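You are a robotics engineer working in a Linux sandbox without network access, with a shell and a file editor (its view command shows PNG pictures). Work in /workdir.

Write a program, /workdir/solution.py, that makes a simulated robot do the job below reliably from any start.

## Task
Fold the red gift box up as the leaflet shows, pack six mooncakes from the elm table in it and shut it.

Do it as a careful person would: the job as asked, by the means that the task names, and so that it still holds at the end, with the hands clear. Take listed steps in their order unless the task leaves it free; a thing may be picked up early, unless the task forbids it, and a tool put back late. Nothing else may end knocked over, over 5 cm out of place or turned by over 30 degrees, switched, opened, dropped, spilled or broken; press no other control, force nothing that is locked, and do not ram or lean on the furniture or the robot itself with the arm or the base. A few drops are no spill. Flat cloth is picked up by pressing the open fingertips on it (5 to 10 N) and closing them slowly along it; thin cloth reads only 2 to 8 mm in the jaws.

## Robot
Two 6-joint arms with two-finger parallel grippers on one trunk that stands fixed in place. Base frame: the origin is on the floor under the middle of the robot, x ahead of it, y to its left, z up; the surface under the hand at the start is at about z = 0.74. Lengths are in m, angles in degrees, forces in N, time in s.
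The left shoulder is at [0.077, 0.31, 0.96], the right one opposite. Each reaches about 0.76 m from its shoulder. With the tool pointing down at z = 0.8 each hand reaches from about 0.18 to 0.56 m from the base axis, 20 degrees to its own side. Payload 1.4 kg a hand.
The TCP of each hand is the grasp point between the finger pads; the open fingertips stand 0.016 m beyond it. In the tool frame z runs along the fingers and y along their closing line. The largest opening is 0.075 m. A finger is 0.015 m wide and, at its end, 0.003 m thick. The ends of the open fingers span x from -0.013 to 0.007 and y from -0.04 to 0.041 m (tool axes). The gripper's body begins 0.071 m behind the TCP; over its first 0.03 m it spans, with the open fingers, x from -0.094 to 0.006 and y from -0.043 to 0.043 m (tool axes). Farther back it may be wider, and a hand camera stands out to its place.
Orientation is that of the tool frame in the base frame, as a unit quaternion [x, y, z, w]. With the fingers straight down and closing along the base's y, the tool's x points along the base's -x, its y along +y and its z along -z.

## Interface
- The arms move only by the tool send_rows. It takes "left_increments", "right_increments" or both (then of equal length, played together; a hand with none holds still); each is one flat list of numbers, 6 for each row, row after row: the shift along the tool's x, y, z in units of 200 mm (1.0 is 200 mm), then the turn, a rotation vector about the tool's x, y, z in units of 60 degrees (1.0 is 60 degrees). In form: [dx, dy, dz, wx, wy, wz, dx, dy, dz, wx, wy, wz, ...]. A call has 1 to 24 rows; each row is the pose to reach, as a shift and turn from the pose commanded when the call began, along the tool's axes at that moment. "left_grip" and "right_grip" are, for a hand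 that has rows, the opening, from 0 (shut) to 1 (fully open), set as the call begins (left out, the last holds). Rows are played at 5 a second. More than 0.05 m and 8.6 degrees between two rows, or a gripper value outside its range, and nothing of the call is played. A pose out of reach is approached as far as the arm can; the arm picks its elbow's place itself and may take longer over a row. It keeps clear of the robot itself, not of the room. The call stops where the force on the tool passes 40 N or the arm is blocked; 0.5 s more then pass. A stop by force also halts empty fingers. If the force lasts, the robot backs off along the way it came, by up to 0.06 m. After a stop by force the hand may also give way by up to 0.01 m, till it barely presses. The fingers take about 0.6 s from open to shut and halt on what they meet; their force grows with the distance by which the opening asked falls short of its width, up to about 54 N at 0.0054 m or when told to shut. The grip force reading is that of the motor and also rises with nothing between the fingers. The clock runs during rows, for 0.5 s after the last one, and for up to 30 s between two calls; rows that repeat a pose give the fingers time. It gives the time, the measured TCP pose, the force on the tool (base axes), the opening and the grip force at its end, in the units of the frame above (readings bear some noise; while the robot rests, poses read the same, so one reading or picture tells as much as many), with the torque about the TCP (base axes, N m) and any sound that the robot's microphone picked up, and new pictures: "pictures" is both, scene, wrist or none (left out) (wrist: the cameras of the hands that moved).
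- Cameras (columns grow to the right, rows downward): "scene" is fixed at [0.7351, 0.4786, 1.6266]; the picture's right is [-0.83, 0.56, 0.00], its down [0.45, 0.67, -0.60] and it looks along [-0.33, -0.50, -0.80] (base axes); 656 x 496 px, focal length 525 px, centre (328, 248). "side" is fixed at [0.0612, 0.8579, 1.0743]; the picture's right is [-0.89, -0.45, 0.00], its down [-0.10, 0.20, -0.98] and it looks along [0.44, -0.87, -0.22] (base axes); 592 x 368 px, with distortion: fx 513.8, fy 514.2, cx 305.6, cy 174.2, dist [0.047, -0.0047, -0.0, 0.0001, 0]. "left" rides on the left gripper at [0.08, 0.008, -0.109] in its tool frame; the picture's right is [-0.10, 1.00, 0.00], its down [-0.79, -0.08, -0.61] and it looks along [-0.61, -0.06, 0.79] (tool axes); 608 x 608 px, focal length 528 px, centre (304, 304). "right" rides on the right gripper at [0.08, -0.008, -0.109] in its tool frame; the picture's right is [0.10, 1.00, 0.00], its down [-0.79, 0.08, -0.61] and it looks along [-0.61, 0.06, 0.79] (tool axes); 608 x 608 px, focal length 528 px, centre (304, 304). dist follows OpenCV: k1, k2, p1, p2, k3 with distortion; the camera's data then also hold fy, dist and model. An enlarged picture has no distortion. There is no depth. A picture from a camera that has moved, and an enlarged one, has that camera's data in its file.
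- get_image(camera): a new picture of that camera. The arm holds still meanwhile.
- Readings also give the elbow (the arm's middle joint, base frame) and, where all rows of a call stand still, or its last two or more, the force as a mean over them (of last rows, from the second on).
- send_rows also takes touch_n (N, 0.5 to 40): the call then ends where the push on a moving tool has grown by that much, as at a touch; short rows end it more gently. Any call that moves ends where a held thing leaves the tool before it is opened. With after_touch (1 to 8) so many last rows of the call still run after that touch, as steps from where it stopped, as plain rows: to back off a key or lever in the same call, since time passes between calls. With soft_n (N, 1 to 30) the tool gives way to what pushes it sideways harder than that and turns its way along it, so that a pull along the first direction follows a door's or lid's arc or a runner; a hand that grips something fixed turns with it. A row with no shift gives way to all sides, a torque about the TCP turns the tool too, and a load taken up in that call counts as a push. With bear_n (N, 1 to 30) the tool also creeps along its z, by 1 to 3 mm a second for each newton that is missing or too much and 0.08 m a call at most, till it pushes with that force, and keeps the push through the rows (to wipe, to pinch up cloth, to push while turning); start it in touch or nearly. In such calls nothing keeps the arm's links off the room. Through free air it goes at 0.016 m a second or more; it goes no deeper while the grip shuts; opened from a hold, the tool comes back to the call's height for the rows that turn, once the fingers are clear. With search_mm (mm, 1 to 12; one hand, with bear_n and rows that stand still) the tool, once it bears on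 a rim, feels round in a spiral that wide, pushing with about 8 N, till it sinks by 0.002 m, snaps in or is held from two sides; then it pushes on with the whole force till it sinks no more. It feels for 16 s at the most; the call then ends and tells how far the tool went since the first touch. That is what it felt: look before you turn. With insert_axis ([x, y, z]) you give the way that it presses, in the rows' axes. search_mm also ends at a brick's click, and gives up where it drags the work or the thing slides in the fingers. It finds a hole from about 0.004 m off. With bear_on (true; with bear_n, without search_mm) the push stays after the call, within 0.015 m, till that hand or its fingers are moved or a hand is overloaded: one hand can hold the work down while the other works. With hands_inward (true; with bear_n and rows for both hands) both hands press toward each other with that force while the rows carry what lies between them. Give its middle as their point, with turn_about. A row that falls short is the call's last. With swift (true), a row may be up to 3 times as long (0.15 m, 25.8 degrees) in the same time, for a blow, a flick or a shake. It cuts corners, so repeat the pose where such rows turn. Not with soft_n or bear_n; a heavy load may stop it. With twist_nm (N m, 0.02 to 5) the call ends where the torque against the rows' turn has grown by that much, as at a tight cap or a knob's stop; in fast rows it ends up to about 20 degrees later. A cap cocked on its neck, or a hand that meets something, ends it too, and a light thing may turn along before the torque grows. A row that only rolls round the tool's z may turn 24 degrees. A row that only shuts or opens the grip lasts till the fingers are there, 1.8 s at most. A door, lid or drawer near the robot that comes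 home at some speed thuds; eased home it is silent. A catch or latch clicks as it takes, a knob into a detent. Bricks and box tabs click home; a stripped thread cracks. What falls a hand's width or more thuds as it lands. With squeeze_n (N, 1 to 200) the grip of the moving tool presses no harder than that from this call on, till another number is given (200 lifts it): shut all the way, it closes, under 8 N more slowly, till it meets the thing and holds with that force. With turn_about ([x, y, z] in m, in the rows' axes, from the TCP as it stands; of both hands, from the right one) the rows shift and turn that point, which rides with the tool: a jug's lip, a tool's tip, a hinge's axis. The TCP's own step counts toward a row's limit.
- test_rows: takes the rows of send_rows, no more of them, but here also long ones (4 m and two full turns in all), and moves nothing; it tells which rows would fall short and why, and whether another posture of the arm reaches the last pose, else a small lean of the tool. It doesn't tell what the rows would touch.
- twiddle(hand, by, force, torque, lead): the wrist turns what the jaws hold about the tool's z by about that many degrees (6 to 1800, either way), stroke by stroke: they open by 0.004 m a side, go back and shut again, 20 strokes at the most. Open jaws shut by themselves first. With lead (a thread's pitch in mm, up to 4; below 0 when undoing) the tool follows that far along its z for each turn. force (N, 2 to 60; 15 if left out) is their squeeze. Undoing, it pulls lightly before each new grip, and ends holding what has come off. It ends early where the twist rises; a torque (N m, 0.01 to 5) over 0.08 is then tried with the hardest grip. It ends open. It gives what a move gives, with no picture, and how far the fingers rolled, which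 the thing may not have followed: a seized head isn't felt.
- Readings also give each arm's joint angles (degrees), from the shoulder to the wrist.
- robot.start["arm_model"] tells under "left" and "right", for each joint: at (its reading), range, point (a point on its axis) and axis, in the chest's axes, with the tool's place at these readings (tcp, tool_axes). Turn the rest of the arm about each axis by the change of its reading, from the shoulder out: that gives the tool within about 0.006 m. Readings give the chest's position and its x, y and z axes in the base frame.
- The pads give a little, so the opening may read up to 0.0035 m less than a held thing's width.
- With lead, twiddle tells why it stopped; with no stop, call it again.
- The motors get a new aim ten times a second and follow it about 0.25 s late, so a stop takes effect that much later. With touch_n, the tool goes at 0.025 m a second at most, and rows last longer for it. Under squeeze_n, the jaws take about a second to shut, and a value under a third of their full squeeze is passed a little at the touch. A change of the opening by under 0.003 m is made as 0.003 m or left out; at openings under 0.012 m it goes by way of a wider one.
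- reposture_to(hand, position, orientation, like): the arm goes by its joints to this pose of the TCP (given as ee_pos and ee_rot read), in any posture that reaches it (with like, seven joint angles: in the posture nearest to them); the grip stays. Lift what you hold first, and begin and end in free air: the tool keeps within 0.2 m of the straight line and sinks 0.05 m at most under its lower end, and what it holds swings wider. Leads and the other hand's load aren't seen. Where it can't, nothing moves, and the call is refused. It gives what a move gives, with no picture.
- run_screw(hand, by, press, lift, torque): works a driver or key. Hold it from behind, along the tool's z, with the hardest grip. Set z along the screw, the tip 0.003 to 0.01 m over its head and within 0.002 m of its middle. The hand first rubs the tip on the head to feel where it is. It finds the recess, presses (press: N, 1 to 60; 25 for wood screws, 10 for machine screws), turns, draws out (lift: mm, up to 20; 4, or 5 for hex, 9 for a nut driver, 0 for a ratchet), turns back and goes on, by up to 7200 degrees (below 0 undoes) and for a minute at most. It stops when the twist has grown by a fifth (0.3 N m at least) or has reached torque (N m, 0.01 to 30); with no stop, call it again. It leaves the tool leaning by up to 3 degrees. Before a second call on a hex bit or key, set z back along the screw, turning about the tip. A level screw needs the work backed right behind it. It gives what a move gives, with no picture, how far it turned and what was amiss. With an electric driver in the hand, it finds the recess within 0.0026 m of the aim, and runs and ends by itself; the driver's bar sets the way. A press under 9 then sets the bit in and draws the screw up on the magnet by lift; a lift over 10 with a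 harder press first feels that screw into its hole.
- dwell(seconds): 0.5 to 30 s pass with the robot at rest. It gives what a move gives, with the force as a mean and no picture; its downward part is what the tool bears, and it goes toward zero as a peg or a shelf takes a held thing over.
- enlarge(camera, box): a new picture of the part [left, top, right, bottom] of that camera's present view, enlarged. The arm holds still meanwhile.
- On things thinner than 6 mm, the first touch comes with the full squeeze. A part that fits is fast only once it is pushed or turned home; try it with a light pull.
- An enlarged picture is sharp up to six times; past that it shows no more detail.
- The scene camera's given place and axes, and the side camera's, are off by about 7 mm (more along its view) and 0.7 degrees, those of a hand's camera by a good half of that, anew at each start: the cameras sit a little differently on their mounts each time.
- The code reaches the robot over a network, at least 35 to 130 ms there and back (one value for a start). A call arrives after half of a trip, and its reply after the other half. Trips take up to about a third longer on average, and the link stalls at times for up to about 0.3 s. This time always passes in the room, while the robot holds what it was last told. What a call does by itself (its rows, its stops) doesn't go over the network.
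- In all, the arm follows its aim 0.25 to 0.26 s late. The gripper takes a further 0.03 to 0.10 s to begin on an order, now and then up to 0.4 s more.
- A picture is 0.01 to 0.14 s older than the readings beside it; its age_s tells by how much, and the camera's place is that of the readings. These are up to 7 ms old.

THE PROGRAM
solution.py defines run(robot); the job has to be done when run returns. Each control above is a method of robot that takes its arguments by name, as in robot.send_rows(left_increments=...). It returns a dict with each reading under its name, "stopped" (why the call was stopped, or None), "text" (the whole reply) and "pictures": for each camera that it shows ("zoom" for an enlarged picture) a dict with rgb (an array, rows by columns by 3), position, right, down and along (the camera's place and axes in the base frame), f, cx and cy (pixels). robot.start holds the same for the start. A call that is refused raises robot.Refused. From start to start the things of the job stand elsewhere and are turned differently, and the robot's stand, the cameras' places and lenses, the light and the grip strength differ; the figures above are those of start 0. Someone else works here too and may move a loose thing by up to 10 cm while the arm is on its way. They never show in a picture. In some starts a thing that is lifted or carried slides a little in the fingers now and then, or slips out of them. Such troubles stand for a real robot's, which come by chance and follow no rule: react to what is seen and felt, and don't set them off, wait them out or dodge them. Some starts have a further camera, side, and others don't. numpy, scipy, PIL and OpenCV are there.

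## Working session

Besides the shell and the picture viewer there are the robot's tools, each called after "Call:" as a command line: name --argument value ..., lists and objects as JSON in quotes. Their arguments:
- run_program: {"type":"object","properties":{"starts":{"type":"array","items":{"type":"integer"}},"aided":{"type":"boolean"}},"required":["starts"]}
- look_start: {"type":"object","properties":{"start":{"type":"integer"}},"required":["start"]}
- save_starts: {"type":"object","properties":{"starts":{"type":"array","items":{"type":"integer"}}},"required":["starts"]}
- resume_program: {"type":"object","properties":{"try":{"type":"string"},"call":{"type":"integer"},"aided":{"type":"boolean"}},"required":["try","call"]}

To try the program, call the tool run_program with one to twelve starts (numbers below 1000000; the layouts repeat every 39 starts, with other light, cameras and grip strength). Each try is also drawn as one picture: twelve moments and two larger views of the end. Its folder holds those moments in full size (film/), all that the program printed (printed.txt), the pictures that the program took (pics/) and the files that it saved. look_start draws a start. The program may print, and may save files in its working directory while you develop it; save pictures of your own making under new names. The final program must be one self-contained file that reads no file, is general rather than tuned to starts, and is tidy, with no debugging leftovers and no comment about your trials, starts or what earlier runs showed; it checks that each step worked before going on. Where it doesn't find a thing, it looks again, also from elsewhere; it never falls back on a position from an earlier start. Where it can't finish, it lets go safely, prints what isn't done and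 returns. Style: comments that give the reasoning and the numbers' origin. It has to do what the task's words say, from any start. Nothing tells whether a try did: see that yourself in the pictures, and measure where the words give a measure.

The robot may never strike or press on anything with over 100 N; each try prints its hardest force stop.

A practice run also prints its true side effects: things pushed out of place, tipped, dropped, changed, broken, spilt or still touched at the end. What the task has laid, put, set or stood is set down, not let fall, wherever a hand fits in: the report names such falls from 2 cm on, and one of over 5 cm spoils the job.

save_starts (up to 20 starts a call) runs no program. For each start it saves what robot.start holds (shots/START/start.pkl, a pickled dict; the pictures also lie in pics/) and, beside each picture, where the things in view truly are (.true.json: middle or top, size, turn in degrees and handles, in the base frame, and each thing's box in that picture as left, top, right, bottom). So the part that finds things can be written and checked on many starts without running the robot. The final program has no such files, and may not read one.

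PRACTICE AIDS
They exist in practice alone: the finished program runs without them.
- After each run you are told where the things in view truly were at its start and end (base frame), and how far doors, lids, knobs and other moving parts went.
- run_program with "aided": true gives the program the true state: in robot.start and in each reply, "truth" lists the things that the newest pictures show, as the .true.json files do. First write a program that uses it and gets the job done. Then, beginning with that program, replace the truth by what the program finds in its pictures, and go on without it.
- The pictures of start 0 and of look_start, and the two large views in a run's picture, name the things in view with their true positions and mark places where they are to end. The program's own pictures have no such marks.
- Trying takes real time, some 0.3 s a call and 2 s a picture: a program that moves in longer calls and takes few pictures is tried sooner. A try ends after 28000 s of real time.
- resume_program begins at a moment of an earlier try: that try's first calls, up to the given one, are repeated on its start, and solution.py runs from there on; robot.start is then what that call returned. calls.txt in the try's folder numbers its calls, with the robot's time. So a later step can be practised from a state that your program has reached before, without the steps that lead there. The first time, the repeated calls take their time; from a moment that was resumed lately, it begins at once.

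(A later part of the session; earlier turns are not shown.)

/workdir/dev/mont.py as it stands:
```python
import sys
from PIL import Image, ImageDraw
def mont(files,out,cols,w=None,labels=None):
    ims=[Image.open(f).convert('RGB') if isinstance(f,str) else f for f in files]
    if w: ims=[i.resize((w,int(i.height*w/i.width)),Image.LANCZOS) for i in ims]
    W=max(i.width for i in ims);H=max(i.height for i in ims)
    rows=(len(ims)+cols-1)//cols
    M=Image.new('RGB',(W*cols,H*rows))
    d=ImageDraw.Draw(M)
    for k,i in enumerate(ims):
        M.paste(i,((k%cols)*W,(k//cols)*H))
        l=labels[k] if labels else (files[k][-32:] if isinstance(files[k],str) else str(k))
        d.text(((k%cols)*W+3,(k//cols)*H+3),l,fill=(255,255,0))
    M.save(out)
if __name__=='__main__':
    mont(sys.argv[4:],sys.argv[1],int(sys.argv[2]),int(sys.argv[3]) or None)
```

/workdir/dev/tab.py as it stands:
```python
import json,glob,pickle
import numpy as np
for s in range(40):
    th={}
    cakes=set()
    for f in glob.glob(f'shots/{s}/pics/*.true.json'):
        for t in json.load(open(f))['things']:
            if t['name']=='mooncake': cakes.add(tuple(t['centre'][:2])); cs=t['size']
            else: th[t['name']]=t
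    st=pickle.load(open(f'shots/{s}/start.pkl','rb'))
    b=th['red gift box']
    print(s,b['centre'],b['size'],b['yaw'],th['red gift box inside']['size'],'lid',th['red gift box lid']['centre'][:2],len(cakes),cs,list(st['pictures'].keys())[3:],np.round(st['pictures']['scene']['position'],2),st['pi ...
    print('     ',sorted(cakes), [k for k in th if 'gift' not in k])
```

```bash
cd /workdir && ls -R runs | head -60; cat runs/003_start1/calls.txt; sed -i "s/'lid',th\['red gift box lid'\]\['centre'\]\[:2\],//" dev/tab.py; python3 dev/tab.py; python3 dev/mont.py view/a.png 3 0 runs/003_start1/pics/*zoom*.png
```

```text
runs:
003_start1

runs/003_start1:
calls.txt
film
film.png
pics
printed.txt
solution.py

runs/003_start1/film:
00_0s.png
01_0s.png
02_0s.png
03_0s.png
04_0s.png
05_0s.png
06_0s.png
07_0s.png
08_0s.png
09_0s.png
10_0s.png
11_0s.png

runs/003_start1/pics:
000_left.json
000_left.png
000_right.json
000_right.png
000_scene.json
000_scene.png
000_side.json
000_side.png
001_zoom.json
001_zoom.png
002_zoom.json
002_zoom.png
003_zoom.json
003_zoom.png
004_zoom.json
004_zoom.png
005_zoom.json
005_zoom.png
006_zoom.json
006_zoom.png
1 0.1 s enlarge
2 0.2 s enlarge
3 0.2 s enlarge
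4 0.3 s enlarge
5 0.4 s enlarge
6 0.4 s enlarge
0 [0.502, 0.014, 0.741] [0.193, 0.148, 0.003] 146.0 [0.166, 0.111] 6 [0.048, 0.048, 0.026] ['side'] [0.74 0.48 1.63] 524.6 (496, 656) 527.8 (608, 608)
      [(0.332, 0.2), (0.388, -0.348), (0.467, -0.327), (0.502, 0.252), (0.598, 0.234), (0.606, -0.395)] ['wide green plug', 'green lead', 'small green plug']
1 [0.494, 0.066, 0.741] [0.193, 0.148, 0.003] -157.0 [0.166, 0.111] 6 [0.048, 0.048, 0.026] ['side'] [0.39 0.84 1.44] 617.7 (496, 656) 527.8 (608, 608)
      [(0.375, -0.226), (0.38, 0.31), (0.532, 0.292), (0.54, -0.277), (0.661, -0.288), (0.676, 0.338)] ['green lead', 'wide green plug']
2 [0.461, -0.022, 0.741] [0.193, 0.148, 0.003] -165.0 [0.166, 0.111] 6 [0.048, 0.048, 0.026] ['side'] [0.46 0.63 1.54] 558.5 (496, 656) 527.8 (608, 608)
      [(0.377, -0.34), (0.381, 0.237), (0.468, -0.371), (0.498, 0.226), (0.566, -0.359), (0.584, 0.17)] ['wide green plug', 'green lead', 'small green plug', 'wide yellow plug', 'yellow lead']
3 [0.36, -0.035, 0.741] [0.193, 0.148, 0.003] -168.0 [0.166, 0.111] 6 [0.048, 0.048, 0.026] ['side'] [0.55 0.5  1.49] 487.9 (496, 656) 527.8 (608, 608)
      [(0.269, 0.192), (0.271, -0.362), (0.347, 0.198), (0.397, -0.413), (0.478, -0.385), (0.532, 0.181)] []
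4 [0.331, -0.004, 0.741] [0.193, 0.148, 0.003] -150.0 [0.166, 0.111] 6 [0.048, 0.048, 0.026] ['side'] [ 0.73 -0.42  1.55] 549.6 (496, 656) 527.8 (608, 608)
      [(0.256, -0.248), (0.318, 0.231), (0.323, -0.401), (0.386, 0.26), (0.394, -0.388), (0.464, 0.241)] []
5 [0.489, 0.034, 0.741] [0.193, 0.148, 0.003] 177.0 [0.166, 0.111] 6 [0.048, 0.048, 0.026] ['side'] [0.8  1.33 1.93] 681.4 (496, 656) 527.8 (608, 608)
      [(0.38, 0.276), (0.461, -0.312), (0.512, 0.303), (0.547, -0.307), (0.592, 0.319), (0.669, -0.322)] ['wide green plug', 'green lead']
6 [0.43, 0.036, 0.741] [0.193, 0.148, 0.003] -170.0 [0.166, 0.111] 6 [0.048, 0.048, 0.026] ['side'] [0.79 0.76 1.36] 554.2 (496, 656) 527.8 (608, 608)
      [(0.343, 0.265), (0.393, -0.344), (0.483, -0.316), (0.555, 0.275), (0.602, 0.174), (0.642, -0.189)] ['green lead']
7 [0.37, -0.085, 0.741] [0.193, 0.148, 0.003] 154.0 [0.166, 0.111] 6 [0.048, 0.048, 0.026] ['side'] [0.32 0.53 1.61] 530.3 (496, 656) 527.8 (608, 608)
      [(0.335, -0.444), (0.366, 0.163), (0.452, 0.213), (0.453, -0.366), (0.456, 0.127), (0.469, -0.456)] ['wide green plug', 'green lead', 'small green plug', 'wide yellow plug', 'yellow lead', 'small yellow plug', 'pocket torch']
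8 [0.482, 0.062, 0.741] [0.193, 0.148, 0.003] 169.0 [0.166, 0.111] 6 [0.048, 0.048, 0.026] ['side'] [0.69 0.75 1.48] 521.5 (496, 656) 527.8 (608, 608)
      [(0.447, 0.293), (0.468, -0.255), (0.55, -0.263), (0.561, 0.317), (0.717, 0.33), (0.742, -0.255)] ['green lead', 'wide green plug']
9 [0.477, 0.024, 0.741] [0.193, 0.148, 0.003] 179.0 [0.166, 0.111] 6 [0.048, 0.048, 0.026] ['side'] [0.86 0.38 1.53] 495.7 (496, 656) 527.8 (608, 608)
      [(0.361, 0.268), (0.422, -0.319), (0.463, 0.266), (0.505, -0.314), (0.599, 0.31), (0.612, -0.326)] []
10 [0.489, 0.051, 0.741] [0.193, 0.148, 0.003] -173.0 [0.166, 0.111] 6 [0.048, 0.048, 0.026] ['side'] [0.8  0.78 1.35] 617.9 (496, 656) 527.8 (608, 608)
      [(0.34, 0.226), (0.389, 0.302), (0.415, -0.316), (0.502, -0.353), (0.593, -0.293), (0.615, 0.279)] ['wide green plug', 'small green plug', 'green lead', 'wide yellow plug', 'small yellow plug']
11 [0.477, 0.005, 0.741] [0.193, 0.148, 0.003] 157.0 [0.166, 0.111] 6 [0.048, 0.048, 0.026] ['side'] [0.12 0.5  1.64] 461.2 (496, 656) 527.8 (608, 608)
      [(0.402, -0.356), (0.438, 0.255), (0.526, 0.257), (0.536, -0.367), (0.576, -0.259), (0.704, 0.161)] ['wide green plug', 'green lead', 'small green plug']
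12 [0.515, 0.106, 0.741] [0.193, 0.148, 0.003] 152.0 [0.166, 0.111] 6 [0.048, 0.048, 0.026] ['side'] [0.45 0.8  1.51] 613.5 (496, 656) 527.8 (608, 608)
      [(0.445, -0.264), (0.483, 0.341), (0.553, -0.258), (0.589, 0.342), (0.675, 0.338), (0.75, -0.204)] []
13 [0.387, 0.036, 0.741] [0.193, 0.148, 0.003] 153.0 [0.166, 0.111] 6 [0.048, 0.048, 0.026] ['side'] [0.65 0.61 1.41] 501.7 (496, 656) 527.8 (608, 608)
      [(0.346, 0.26), (0.35, -0.314), (0.437, -0.297), (0.457, 0.3), (0.484, -0.183), (0.54, 0.268)] []
14 [0.503, 0.068, 0.742] [0.193, 0.148, 0.003] 170.0 [0.166, 0.111] 6 [0.048, 0.048, 0.026] ['side'] [0.7  1.12 1.52] 681.4 (496, 656) 527.8 (608, 608)
      [(0.354, -0.298), (0.406, 0.282), (0.431, -0.335), (0.505, 0.305), (0.571, -0.279), (0.604, 0.269)] ['green lead', 'wide green plug']
15 [0.428, -0.104, 0.741] [0.193, 0.148, 0.003] 146.0 [0.166, 0.111] 6 [0.048, 0.048, 0.026] ['side'] [0.31 0.53 1.63] 602.6 (496, 656) 527.8 (608, 608)
      [(0.344, 0.158), (0.426, -0.438), (0.478, 0.172), (0.52, -0.331), (0.549, -0.405), (0.561, 0.12)] ['wide green plug', 'green lead', 'small green plug', 'wide yellow plug', 'yellow lead']
16 [0.449, 0.01, 0.741] [0.193, 0.148, 0.003] -178.0 [0.166, 0.111] 6 [0.048, 0.048, 0.026] ['side'] [0.12 1.43 1.7 ] 681.4 (496, 656) 527.8 (608, 608)
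      [(0.338, 0.263), (0.365, -0.337), (0.44, 0.312), (0.465, 0.223), (0.471, -0.345), (0.597, -0.35)] []
17 [0.432, 0.096, 0.741] [0.193, 0.148, 0.003] -177.0 [0.166, 0.111] 6 [0.048, 0.048, 0.026] ['side'] [0.73 0.99 1.73] 681.4 (496, 656) 527.8 (608, 608)
      [(0.4, 0.337), (0.405, -0.287), (0.473, -0.298), (0.487, 0.358), (0.601, 0.34), (0.66, -0.165)] ['green lead', 'wide green plug', 'small green plug']
18 [0.445, 0.029, 0.741] [0.193, 0.148, 0.003] 150.0 [0.166, 0.111] 6 [0.048, 0.048, 0.026] ['side'] [0.28 0.64 1.64] 616.8 (496, 656) 527.8 (608, 608)
      [(0.378, -0.331), (0.392, 0.244), (0.474, -0.328), (0.507, 0.268), (0.662, 0.191), (0.664, -0.361)] ['wide green plug', 'small green plug', 'wide yellow plug', 'green lead']
19 [0.465, 0.111, 0.741] [0.193, 0.148, 0.003] 160.0 [0.166, 0.111] 6 [0.048, 0.048, 0.026] ['side'] [0.14 1.07 1.58] 681.4 (496, 656) 527.8 (608, 608)
      [(0.265, 0.292), (0.361, -0.233), (0.428, 0.348), (0.453, -0.266), (0.549, -0.234), (0.647, 0.256)] []
20 [0.531, 0.03, 0.741] [0.193, 0.148, 0.003] 147.0 [0.166, 0.111] 6 [0.048, 0.048, 0.026] ['side'] [0.84 0.6  1.5 ] 516.1 (496, 656) 527.8 (608, 608)
      [(0.374, -0.279), (0.396, 0.247), (0.473, 0.25), (0.479, -0.306), (0.648, -0.313), (0.672, 0.268)] ['green lead', 'wide green plug', 'small green plug', 'wide yellow plug', 'yellow lead']
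21 [0.465, 0.026, 0.741] [0.193, 0.148, 0.003] -153.0 [0.166, 0.111] 6 [0.048, 0.048, 0.026] ['side'] [ 0.77 -0.36  1.66] 440.2 (496, 656) 527.8 (608, 608)
      [(0.336, 0.249), (0.344, -0.302), (0.435, 0.288), (0.443, -0.299), (0.605, 0.217), (0.607, -0.345)] ['wide green plug', 'small green plug', 'green lead', 'wide yellow plug', 'yellow lead']
22 [0.468, 0.003, 0.741] [0.193, 0.148, 0.003] -156.0 [0.166, 0.111] 6 [0.048, 0.048, 0.026] ['side'] [0.25 0.6  1.44] 681.4 (496, 656) 527.8 (608, 608)
      [(0.362, 0.231), (0.393, -0.289), (0.476, 0.268), (0.479, -0.339), (0.564, 0.232), (0.603, -0.332)] []
23 [0.395, 0.015, 0.741] [0.193, 0.148, 0.003] -178.0 [0.166, 0.111] 6 [0.048, 0.048, 0.026] ['side'] [0.25 0.71 1.33] 649.5 (496, 656) 527.8 (608, 608)
      [(0.345, -0.336), (0.36, 0.245), (0.427, -0.329), (0.456, 0.286), (0.535, 0.204), (0.599, -0.279)] []
24 [0.481, -0.014, 0.741] [0.193, 0.148, 0.003] -179.0 [0.166, 0.111] 6 [0.048, 0.048, 0.026] ['side'] [0.11 0.51 1.65] 681.4 (496, 656) 527.8 (608, 608)
      [(0.438, -0.365), (0.455, 0.228), (0.534, -0.38), (0.554, 0.227), (0.634, 0.225), (0.644, -0.393)] ['wide green plug', 'small green plug', 'green lead', 'wide yellow plug']
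25 [0.469, 0.035, 0.741] [0.193, 0.148, 0.003] 146.0 [0.166, 0.111] 6 [0.048, 0.048, 0.026] ['side'] [0.42 0.57 1.64] 524.3 (496, 656) 527.8 (608, 608)
      [(0.417, -0.337), (0.422, 0.247), (0.489, -0.279), (0.496, 0.308), (0.574, 0.227), (0.595, -0.231)] ['green lead']
26 [0.404, -0.036, 0.741] [0.193, 0.148, 0.003] 175.0 [0.166, 0.111] 6 [0.048, 0.048, 0.026] ['side'] [0.85 0.78 1.7 ] 681.4 (496, 656) 527.8 (608, 608)
      [(0.345, 0.212), (0.403, -0.392), (0.433, 0.211), (0.499, -0.369), (0.617, 0.141), (0.676, -0.295)] []
27 [0.49, 0.047, 0.741] [0.193, 0.148, 0.003] -166.0 [0.166, 0.111] 6 [0.048, 0.048, 0.026] ['side'] [0.   0.64 1.37] 597.3 (496, 656) 527.8 (608, 608)
      [(0.34, 0.286), (0.347, -0.185), (0.387, -0.301), (0.476, 0.287), (0.497, -0.364), (0.618, 0.299)] []
28 [0.421, -0.016, 0.741] [0.193, 0.148, 0.003] -174.0 [0.166, 0.111] 6 [0.048, 0.048, 0.026] ['side'] [0.74 0.86 1.64] 681.4 (496, 656) 527.8 (608, 608)
      [(0.31, -0.328), (0.312, 0.231), (0.412, 0.251), (0.418, -0.391), (0.513, 0.219), (0.653, -0.259)] []
29 [0.413, -0.005, 0.741] [0.193, 0.148, 0.003] 156.0 [0.166, 0.111] 6 [0.048, 0.048, 0.026] ['side'] [0.74 0.59 1.58] 521.9 (496, 656) 527.8 (608, 608)
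      [(0.318, 0.215), (0.39, -0.395), (0.463, -0.315), (0.487, 0.242), (0.56, -0.355), (0.574, 0.269)] ['wide green plug', 'green lead', 'small green plug']
30 [0.402, -0.026, 0.741] [0.193, 0.148, 0.003] 150.0 [0.166, 0.111] 6 [0.048, 0.048, 0.026] ['side'] [0.24 1.17 2.17] 681.4 (496, 656) 527.8 (608, 608)
      [(0.268, 0.15), (0.41, -0.345), (0.452, 0.232), (0.498, -0.226), (0.54, 0.173), (0.641, -0.33)] ['small green plug', 'wide green plug', 'wide yellow plug', 'pocket torch', 'small yellow plug']
31 [0.428, 0.052, 0.741] [0.193, 0.148, 0.003] -163.0 [0.166, 0.111] 6 [0.048, 0.048, 0.026] ['side'] [0.62 0.78 1.37] 575.1 (496, 656) 527.8 (608, 608)
      [(0.374, 0.281), (0.422, -0.336), (0.499, -0.311), (0.503, 0.315), (0.596, 0.273), (0.633, -0.259)] ['green lead', 'wide green plug']
32 [0.422, 0.037, 0.741] [0.193, 0.148, 0.003] -179.0 [0.166, 0.111] 6 [0.048, 0.048, 0.026] ['side'] [0.81 0.51 1.55] 578.9 (496, 656) 527.8 (608, 608)
      [(0.353, 0.274), (0.407, -0.313), (0.487, -0.297), (0.501, 0.286), (0.638, -0.2), (0.642, 0.145)] ['green lead', 'wide green plug']
33 [0.413, -0.03, 0.741] [0.193, 0.148, 0.003] 152.0 [0.166, 0.111] 6 [0.048, 0.048, 0.026] ['side'] [0.64 0.73 1.38] 606.7 (496, 656) 527.8 (608, 608)
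      [(0.272, 0.178), (0.352, -0.392), (0.411, 0.195), (0.563, -0.267), (0.569, -0.372), (0.604, 0.215)] ['wide green plug', 'green lead', 'small green plug']
34 [0.401, 0.068, 0.741] [0.193, 0.148, 0.003] -168.0 [0.166, 0.111] 6 [0.048, 0.048, 0.026] ['side'] [0.75 0.42 1.6 ] 561.3 (496, 656) 527.8 (608, 608)
      [(0.21, 0.232), (0.231, -0.184), (0.333, -0.344), (0.338, 0.311), (0.46, 0.279), (0.474, -0.276)] []
35 [0.393, -0.033, 0.741] [0.193, 0.148, 0.003] 178.0 [0.166, 0.111] 6 [0.048, 0.048, 0.026] ['side'] [0.78 0.16 1.62] 529.8 (496, 656) 527.8 (608, 608)
      [(0.283, 0.226), (0.323, -0.387), (0.403, 0.214), (0.426, -0.385), (0.507, -0.387), (0.512, 0.265)] []
36 [0.538, 0.086, 0.741] [0.193, 0.148, 0.003] -164.0 [0.166, 0.111] 6 [0.048, 0.048, 0.026] ['side'] [-0.11  0.93  1.49] 681.4 (496, 656) 527.8 (608, 608)
      [(0.44, 0.291), (0.457, -0.246), (0.542, 0.345), (0.55, -0.263), (0.663, 0.298), (0.681, -0.25)] []
37 [0.417, 0.031, 0.741] [0.193, 0.148, 0.003] -157.0 [0.166, 0.111] 6 [0.048, 0.048, 0.026] ['side'] [0.74 0.72 1.51] 550.0 (496, 656) 527.8 (608, 608)
      [(0.319, 0.246), (0.37, -0.323), (0.421, 0.315), (0.453, -0.32), (0.553, -0.317), (0.582, 0.298)] ['wide green plug', 'small green plug', 'wide yellow plug', 'green lead', 'small yellow plug']
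38 [0.367, 0.003, 0.741] [0.193, 0.148, 0.003] -173.0 [0.166, 0.111] 6 [0.048, 0.048, 0.026] ['side'] [ 0.02 -0.01  1.48] 337.3 (496, 656) 527.8 (608, 608)
      [(0.282, 0.225), (0.317, -0.375), (0.44, 0.259), (0.45, -0.358), (0.52, 0.218), (0.55, -0.318)] []
39 [0.502, 0.014, 0.741] [0.193, 0.148, 0.003] 146.0 [0.166, 0.111] 6 [0.048, 0.048, 0.026] ['side'] [0.46 0.68 1.61] 578.7 (496, 656) 527.8 (608, 608)
      [(0.332, 0.2), (0.388, -0.348), (0.467, -0.327), (0.502, 0.252), (0.598, 0.234), (0.606, -0.395)] ['wide green plug', 'small green plug', 'wide yellow plug', 'green lead', 'small yellow plug', 'pocket torch', 'yellow lead', 'hand warmer']
```

View /workdir/view/a.png

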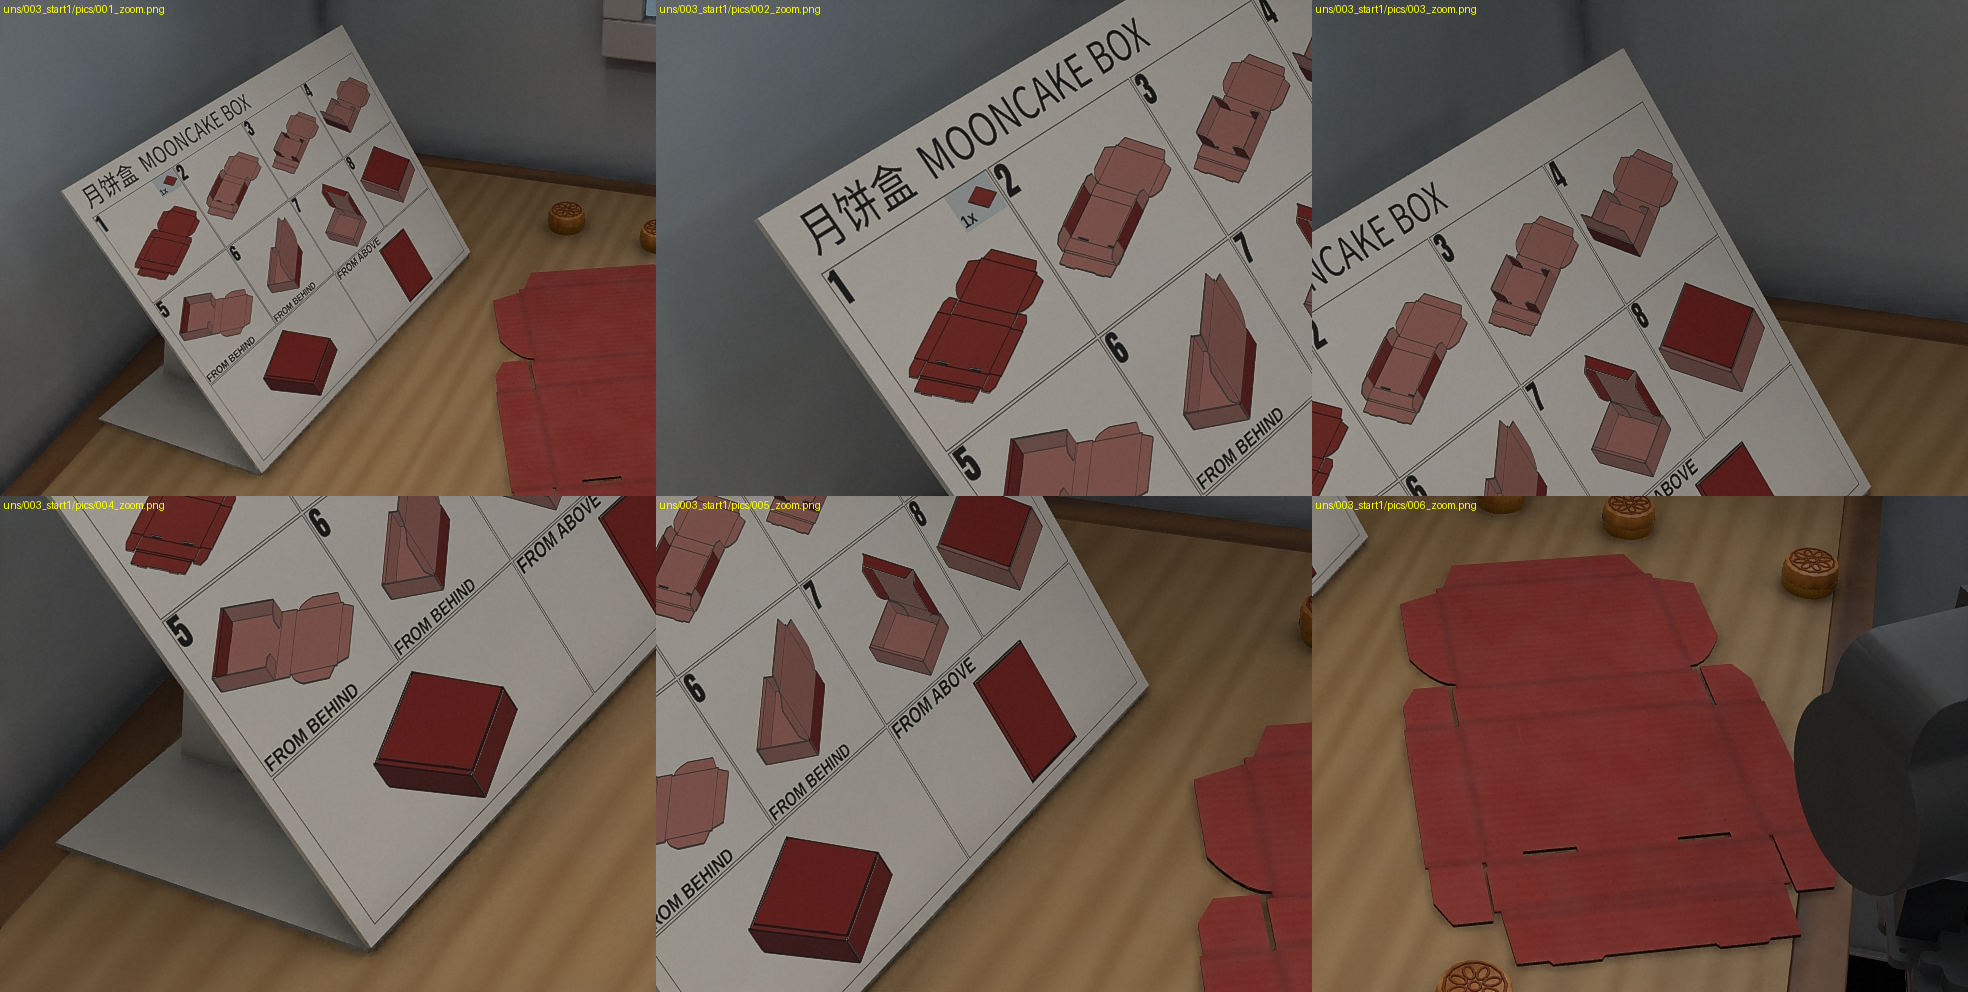

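```bash
cd /workdir && cat > dev/geo.py <<'E'
import json,glob,pickle,collections
import numpy as np
acc=collections.defaultdict(lambda: collections.defaultdict(list))
for s in range(39):
    th={}
    for f in glob.glob(f'shots/{s}/pics/*.true.json'):
        for t in json.load(open(f))['things']:
            th[t['name']]=t
    b=th['red gift box']
    a=np.radians(b['yaw'])
    if 'red gift box lid flap' in th:
        d=np.array(th['red gift box lid flap']['centre'][:2])-b['centre'][:2]; a=np.arctan2(d[1],d[0])-np.pi/2
    R=np.array([[np.cos(a),-np.sin(a),0],[np.sin(a),np.cos(a),0],[0,0,1]])
    c=np.array(b['centre']);c[2]=0.74
    for k,t in th.items():
        if 'gift' in k:
            for key in ('centre','pivot','top'):
                if key in t: acc[k][key].append(R.T@(np.array(t[key])-c)*1000)
            if 'handles' in t: acc[k]['handle'].append(R.T@(np.array(t['handles'][0])-c)*1000)
            if 'axis' in t: acc[k]['axis'].append(R.T@np.array(t['axis']))
            if 'shut_open' in t: acc[k]['so'].append(t['shut_open'])
for k,v in acc.items():
    print(k,len(v.get('centre',[])),{a:np.round(np.mean(b,0),1).tolist() for a,b in v.items()})
E
python3 dev/geo.py
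cat > solution.py <<'E'
import numpy as np
def run(robot):
    for b in ([35,150,135,250],[85,115,175,205],[125,90,205,170],[160,65,235,140],[75,200,165,290],[125,170,205,250],[165,135,240,210],[195,105,265,175],[120,230,220,330],[200,170,280,250]):
        r=robot.enlarge(camera='scene',box=b)
    print(robot.start['truth'])
E
```

```text
red gift box 39 {'centre': [0.0, 0.0, 1.0]}
red gift box inside 0 {'top': [-0.1, 1.7, 3.0]}
red gift box lid flap 21 {'centre': [-0.0, 269.3, 1.0], 'pivot': [-0.0, 253.1, 1.0], 'handle': [0.0, 278.2, 1.0], 'axis': [1.0, -0.0, 0.0], 'so': [90.0, 0.0]}
red gift box lid 28 {'centre': [-0.2, 184.1, 1.0], 'pivot': [-0.2, 115.0, 1.0], 'axis': [1.0, 0.0, 0.0], 'so': [90.0, 0.0]}
red gift box right lid wing 37 {'centre': [107.3, 187.1, 1.0], 'pivot': [91.8, 184.3, 1.0], 'handle': [116.8, 195.9, 1.0], 'axis': [0.0, -1.0, 0.0], 'so': [90.0, 0.0]}
red gift box left lid wing 7 {'centre': [-107.5, 187.0, 1.0], 'pivot': [-92.2, 184.3, 1.0], 'handle': [-117.0, 195.9, 1.0], 'axis': [0.0, 1.0, 0.0], 'so': [90.0, 0.0]}
red gift box back wall 29 {'centre': [-0.2, 94.7, 1.0], 'pivot': [-0.1, 74.2, 1.0], 'axis': [1.0, 0.0, 0.0], 'so': [90.0, 0.0]}
red gift box right back ear 31 {'centre': [116.7, 94.1, 1.0], 'pivot': [117.6, 70.8, 1.0], 'handle': [112.6, 111.2, 1.0], 'axis': [1.0, 0.0, 0.0], 'so': [90.0, 0.0]}
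red gift box right side 26 {'centre': [117.2, -0.0, 1.0], 'pivot': [96.4, -0.1, 1.0], 'axis': [0.0, -1.0, 0.0], 'so': [90.0, 0.0]}
red gift box right front ear 16 {'centre': [116.9, -96.4, 1.0], 'pivot': [117.7, -70.7, 1.0], 'handle': [112.7, -115.8, 1.0], 'axis': [-1.0, -0.0, 0.0], 'so': [90.0, 0.0]}
red gift box front wall 13 {'centre': [-0.0, -94.9, 1.0], 'pivot': [-0.1, -74.1, 1.0], 'axis': [-1.0, -0.0, 0.0], 'so': [90.0, 0.0]}
red gift box wall top 11 {'centre': [0.0, -118.8, 1.0], 'pivot': [0.0, -115.2, 1.0], 'axis': [-1.0, -0.0, 0.0], 'so': [90.0, 0.0]}
red gift box inner wall 9 {'centre': [0.3, -142.0, 1.0], 'pivot': [0.2, -121.9, 1.0], 'handle': [0.2, -154.2, 1.0], 'axis': [-1.0, -0.0, 0.0], 'so': [90.0, 0.0]}
red gift box left front ear 2 {'centre': [-117.7, -96.2, 1.0], 'pivot': [-118.2, -70.3, 1.0], 'handle': [-109.2, -115.7, 1.0], 'axis': [-1.0, 0.0, 0.0], 'so': [90.0, 0.0]}
red gift box left back ear 2 {'centre': [-117.3, 94.7, 1.0], 'pivot': [-117.7, 71.1, 1.0], 'handle': [-108.3, 111.8, 1.0], 'axis': [1.0, 0.0, 0.0], 'so': [90.0, 0.0]}
red gift box left side 1 {'centre': [-117.8, 0.4, 1.0], 'pivot': [-96.7, -0.2, 1.0], 'axis': [0.0, 1.0, 0.0], 'so': [90.0, 0.0]}
```

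Call:
run_program --starts '[1]' --aided true

```text
start 1: the program ran to its end; ended at 1 s after 10 calls; force stops 0; side effects: none; picture: runs/004_start1/film.png
truly, at the start (base frame, m): red gift box middle [0.494, 0.066, 0.741], turned -157.0 degrees; mooncake middle [0.676, 0.338, 0.753], turned -5.0 degrees; red gift box inside top [0.495, 0.065, 0.743], turned -157.0 degrees; mooncake middle [0.532, 0.292, 0.753], turned -56.0 degrees; mooncake middle [0.38, 0.31, 0.753], turned -88.0 degrees; mooncake middle [0.54, -0.277, 0.753], turned -25.0 degrees; mooncake middle [0.661, -0.288, 0.753], turned 48.0 degrees; mooncake middle [0.375, -0.226, 0.753], turned -69.0 degrees; red gift box right back ear middle [0.423, -0.066, 0.741], turned to 0.0 degrees (shut 90.0, open 0.0); red gift box right side middle [0.386, 0.021, 0.741], turned to 0.0 degrees (shut 90.0, open 0.0); red gift box right lid wing middle [0.467, -0.148, 0.741], turned to 0.0 degrees (shut 90.0, open 0.0); red gift box right front ear middle [0.349, 0.11, 0.741], turned to 0.0 degrees (shut 90.0, open 0.0); red gift box back wall middle [0.531, -0.021, 0.741], turned to -0.0 degrees (shut 90.0, open 0.0); green lead middle [0.443, 0.495, 0.742]; red gift box lid middle [0.565, -0.104, 0.741], turned to 0.0 degrees (shut 90.0, open 0.0); wide green plug middle [0.422, 0.609, 0.744], turned -107.0 degrees
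truly, at the end (base frame, m): red gift box middle [0.494, 0.066, 0.741], turned -157.0 degrees; mooncake middle [0.676, 0.338, 0.753], turned -5.0 degrees; red gift box inside top [0.495, 0.065, 0.743], turned -157.0 degrees; mooncake middle [0.532, 0.292, 0.753], turned -56.0 degrees; mooncake middle [0.38, 0.31, 0.753], turned -88.0 degrees; mooncake middle [0.54, -0.277, 0.753], turned -25.0 degrees; mooncake middle [0.661, -0.288, 0.753], turned 48.0 degrees; mooncake middle [0.375, -0.226, 0.753], turned -69.0 degrees; red gift box right back ear middle [0.423, -0.066, 0.741], turned to 0.0 degrees (shut 90.0, open 0.0); red gift box right side middle [0.386, 0.021, 0.741], turned to 0.0 degrees (shut 90.0, open 0.0); red gift box right lid wing middle [0.467, -0.148, 0.741], turned to 0.0 degrees (shut 90.0, open 0.0); red gift box right front ear middle [0.349, 0.11, 0.741], turned to 0.0 degrees (shut 90.0, open 0.0); red gift box back wall middle [0.531, -0.021, 0.741], turned to -0.0 degrees (shut 90.0, open 0.0); green lead middle [0.443, 0.495, 0.742]; red gift box lid middle [0.565, -0.104, 0.741], turned to 0.0 degrees (shut 90.0, open 0.0); wide green plug middle [0.422, 0.609, 0.744], turned -107.0 degrees
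truly, parts that move: red gift box right back ear turns from 90 (shut) to 0 (open) degrees: 0 at the start, 0 to 0 on the way, 0 at the end; red gift box right side turns from 90 (shut) to 0 (open) degrees: 0 at the start, 0 to 0 on the way, 0 at the end; red gift box right lid wing turns from 90 (shut) to 0 (open) degrees: 0 at the start, 0 to 0 on the way, 0 at the end; red gift box right front ear turns from 90 (shut) to 0 (open) degrees: 0 at the start, 0 to 0 on the way, 0 at the end; red gift box back wall turns from 90 (shut) to 0 (open) degrees: -0 at the start, -0 to -0 on the way, -0 at the end; red gift box lid turns from 90 (shut) to 0 (open) degrees: 0 at the start, 0 to 0 on the way, 0 at the end
ame': 'mooncake', 'centre': [0.676, 0.338, 0.753], 'size': [0.048, 0.048, 0.026], 'yaw': -5.0, 'tilt': 0, 'foot_top_z': [0.74, 0.766]}, {'name': 'red gift box inside', 'top': [0.495, 0.065, 0.743], 'size': [0.166, 0.111], 'yaw': -157.0}, {'name': 'mooncake', 'centre': [0.532, 0.292, 0.753], 'size': [0.048, 0.048, 0.026], 'yaw': -56.0, 'tilt': 0, 'foot_top_z': [0.74, 0.766]}, {'name': 'mooncake', 'centre': [0.38, 0.31, 0.753], 'size': [0.048, 0.048, 0.026], 'yaw': -88.0, 'tilt': 0, 'foot_top_z': [0.74, 0.766]}, {'name': 'mooncake', 'centre': [0.54, -0.277, 0.753], 'size': [0.048, 0.048, 0.026], 'yaw': -25.0, 'tilt': 0, 'foot_top_z': [0.74, 0.766]}, {'name': 'mooncake', 'centre': [0.661, -0.288, 0.753], 'size': [0.048, 0.048, 0.026], 'yaw': 48.0, 'tilt': 0, 'foot_top_z': [0.74, 0.766]}, {'name': 'mooncake', 'centre': [0.375, -0.226, 0.753], 'size': [0.048, 0.048, 0.026], 'yaw': -69.0, 'tilt': 0, 'foot_top_z': [0.74, 0.766]}, {'name': 'red gift box right back ear', 'centre': [0.423, -0.066, 0.741], 'handles': [[0.433, -0.08, 0.741]], 'moves': 'turns', 'axis': [-0.92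, -0.39, 0.0], 'pivot': [0.413, -0.044, 0.741], 'now': 0.0, 'shut_open': [90.0, 0.0]}, {'name': 'red gift box right side', 'centre': [0.386, 0.021, 0.741], 'moves': 'turns', 'axis': [-0.39, 0.92, 0.0], 'pivot': [0.405, 0.029, 0.741], 'now': 0.0, 'shut_open': [90.0, 0.0]}, {'name': 'red gift box right lid wing', 'centre': [0.467, -0.148, 0.741], 'handles': [[0.462, -0.16, 0.741]], 'moves': 'turns', 'axis': [-0.39, 0.92, 0.0], 'pivot': [0.481, -0.139, 0.741], 'now': 0.0, 'shut_open': [90.0, 0.0]}, {'name': 'red gift box right front ear', 'centre': [0.349, 0.11, 0.741], 'handles': [[0.346, 0.13, 0.741]], 'moves': 'turns', 'axis': [0.92, 0.39, 0.0], 'pivot': [0.358, 0.086, 0.741], 'now': 0.0, 'shut_open': [90.0, 0.0]}, {'name': 'red gift box back wall', 'centre': [0.531, -0.021, 0.741], 'moves': 'turns', 'axis': [-0.92, -0.39, 0.0], 'pivot': [0.523, -0.002, 0.741], 'now': -0.0, 'shut_open': [90.0, 0.0]}, {'name': 'green lead', 'centre': [0.443, 0.495, 0.742], 'corners': [[0.464, 0.59, 0.744], [0.422, 0.588, 0.744], [0.425, 0.416, 0.742], [0.458, 0.414, 0.742]], 'top_z': 0.745}, {'name': 'red gift box lid', 'centre': [0.565, -0.104, 0.741], 'moves': 'turns', 'axis': [-0.92, -0.39, 0.0], 'pivot': [0.539, -0.04, 0.741], 'now': 0.0, 'shut_open': [90.0, 0.0]}, {'name': 'wide green plug', 'centre': [0.422, 0.609, 0.744], 'size': [0.009, 0.016, 0.046], 'yaw': -107.0, 'tilt': 90, 'foot_top_z': [0.74, 0.749]}]
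```

```bash
cd /workdir && cat > dev/leaf.py <<'E'
import json,glob,cv2,numpy as np
base=json.load(open('runs/004_start1/pics/000_scene.json'))
# leaflet corners in zoom 001 of run 003 (box 20,60,300,350)
z=json.load(open('runs/003_start1/pics/001_zoom.json'))
print(z)
def K(c): return np.array([[c['f'],0,c['cx']],[0,c['f'],c['cy']],[0,0,1]])
src=np.array([[62,190],[342,26],[469,252],[261,473]],np.float32)
W,H=2000,1500
Hm=cv2.getPerspectiveTransform(src,np.array([[0,0],[W,0],[W,H],[0,H]],np.float32))
out=cv2.warpPerspective(cv2.imread('runs/003_start1/pics/001_zoom.png'),Hm,(W,H))
def R(c): return np.array([c['right'],c['down'],c['along']])
for f in sorted(glob.glob('runs/004_start1/pics/*zoom.png')):
    c=json.load(open(f[:-4]+'.json'))
    im=cv2.imread(f)
    M=Hm@K(z)@R(z)@R(c).T@np.linalg.inv(K(c))
    w=cv2.warpPerspective(im,M,(W,H),flags=cv2.INTER_CUBIC); m=cv2.warpPerspective(np.ones(im.shape[:2],np.uint8),M,(W,H))
    m=cv2.erode(m,np.ones((9,9)))
    out[m>0]=w[m>0]
cv2.imwrite('view/a.png',np.clip(out[150:1150]*1.6,0,255).astype(np.uint8))
E
python3 dev/leaf.py
```

```text
{'position': [0.3888, 0.8434, 1.4381], 'right': [-0.9678, -0.2516, 0.0], 'down': [-0.1474, 0.5671, -0.8103], 'along': [0.2039, -0.7843, -0.586], 'f': 1056.5, 'cx': 561.0, 'cy': 321.5, 'age_s': 0.049}
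```

View /workdir/view/a.png

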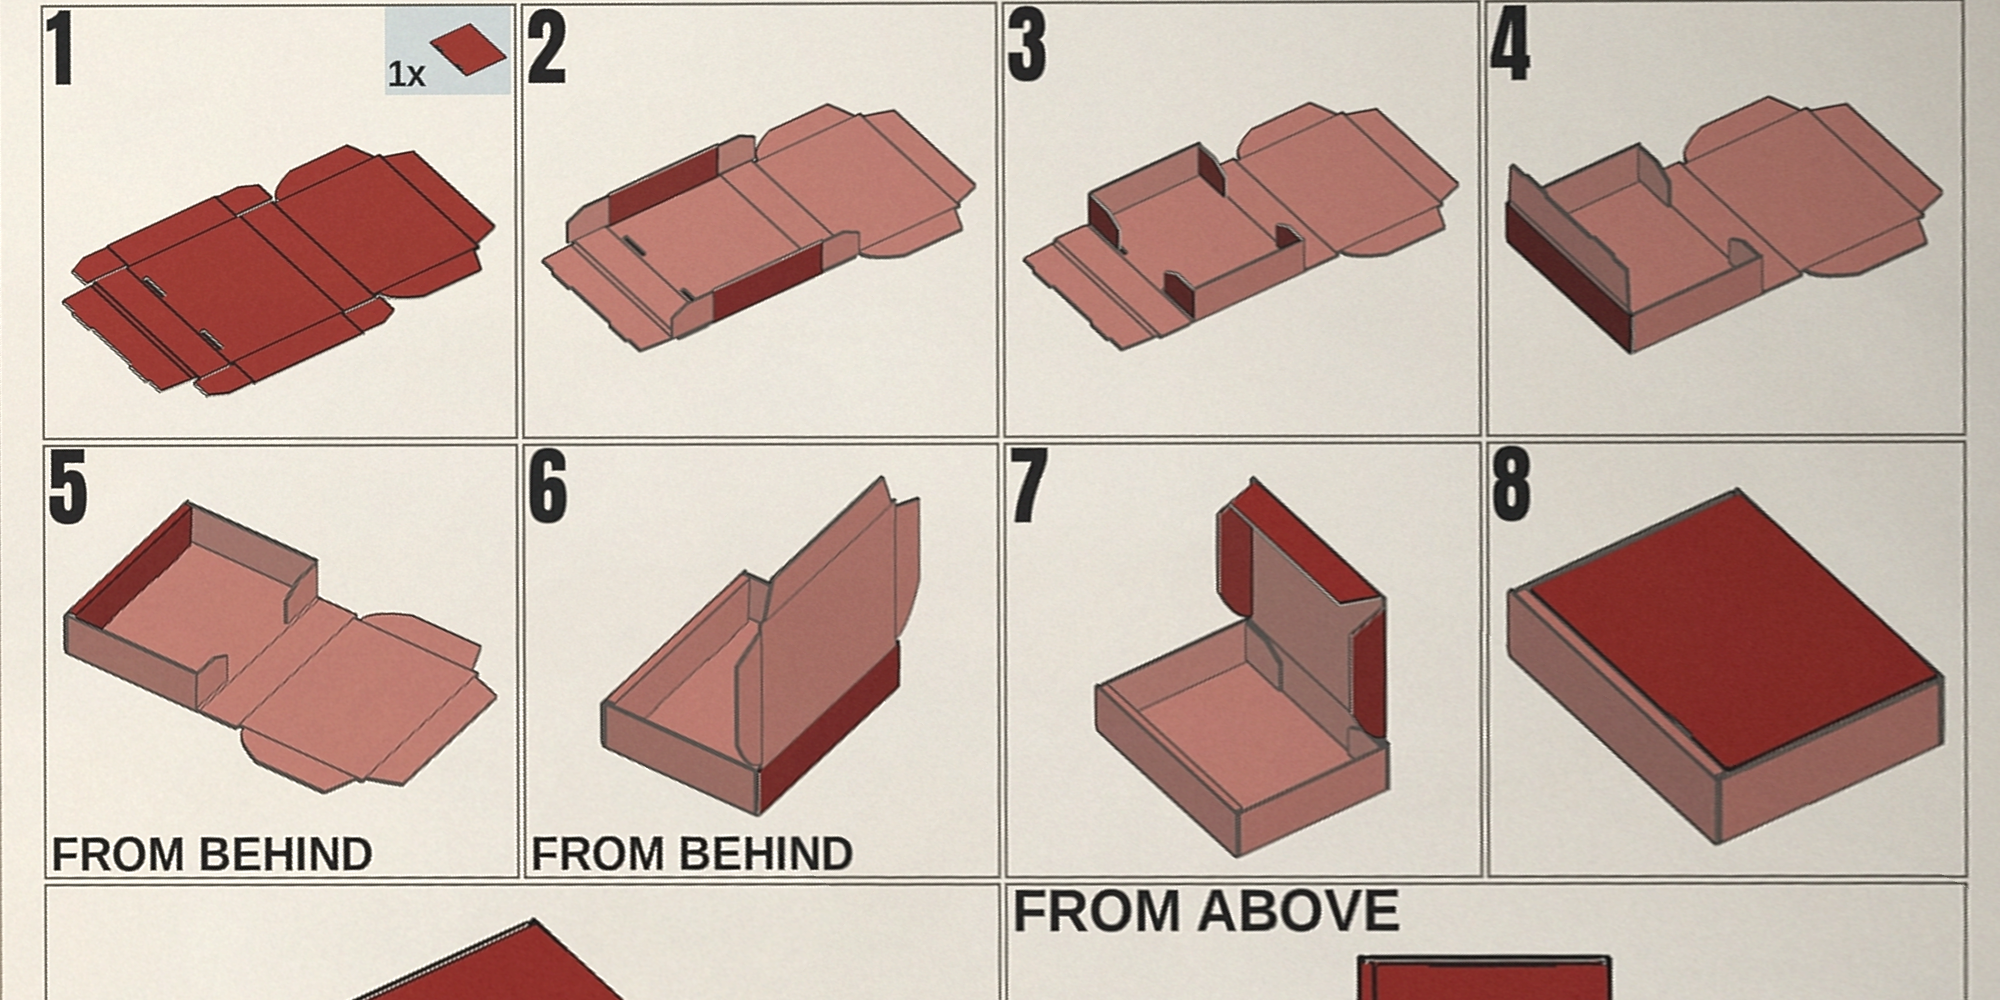

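```bash
cd /workdir && python3 -m pip list 2>/dev/null | head -40; which gcc g++ cc; cat > solution.py <<'E'
import numpy as np
from scipy.spatial.transform import Rotation as Rot
def show(r):
    print(r['text']); print({k:v for k,v in r.items() if k not in('text','pictures','truth') and not k.startswith(('left','right'))})
def run(robot):
    for b in ([270,190,400,300],[350,190,480,300],[270,280,400,390],[370,280,500,390],[430,20,600,200]):
        r=robot.enlarge(camera='scene',box=b)
    r=robot.send_rows(left_increments=[0,0,0,0,0,0]*3,right_increments=[0,0,0,0,0,0]*3,left_grip=0,right_grip=0,pictures='both')
    show(r)
    r=robot.send_rows(right_increments=[0,0,0.1,0,0,0,0,0,0.2,0,0,0],pictures='none')
    show(r)
    r=robot.dwell(seconds=1); show(r)
    r=robot.send_rows(right_increments=[0,0,-0.1,0,0,0,0,0,-0.2,0,0,0],pictures='none')
    show(r)
    r=robot.test_rows(right_increments=[-1,0,0,0,0,0,-2,0,0,0,0,0,-3,0,0,0,0,0])
    show(r)
    r=robot.get_image(camera='side'); show(r)
    r=robot.enlarge(camera='left',box=[200,100,400,300]); show(r)
E
```

```text
which: no gcc in (/usr/local/sbin:/usr/local/bin:/usr/sbin:/usr/bin:/sbin:/bin)
which: no g++ in (/usr/local/sbin:/usr/local/bin:/usr/sbin:/usr/bin:/sbin:/bin)
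which: no cc in (/usr/local/sbin:/usr/local/bin:/usr/sbin:/usr/bin:/sbin:/bin)
```

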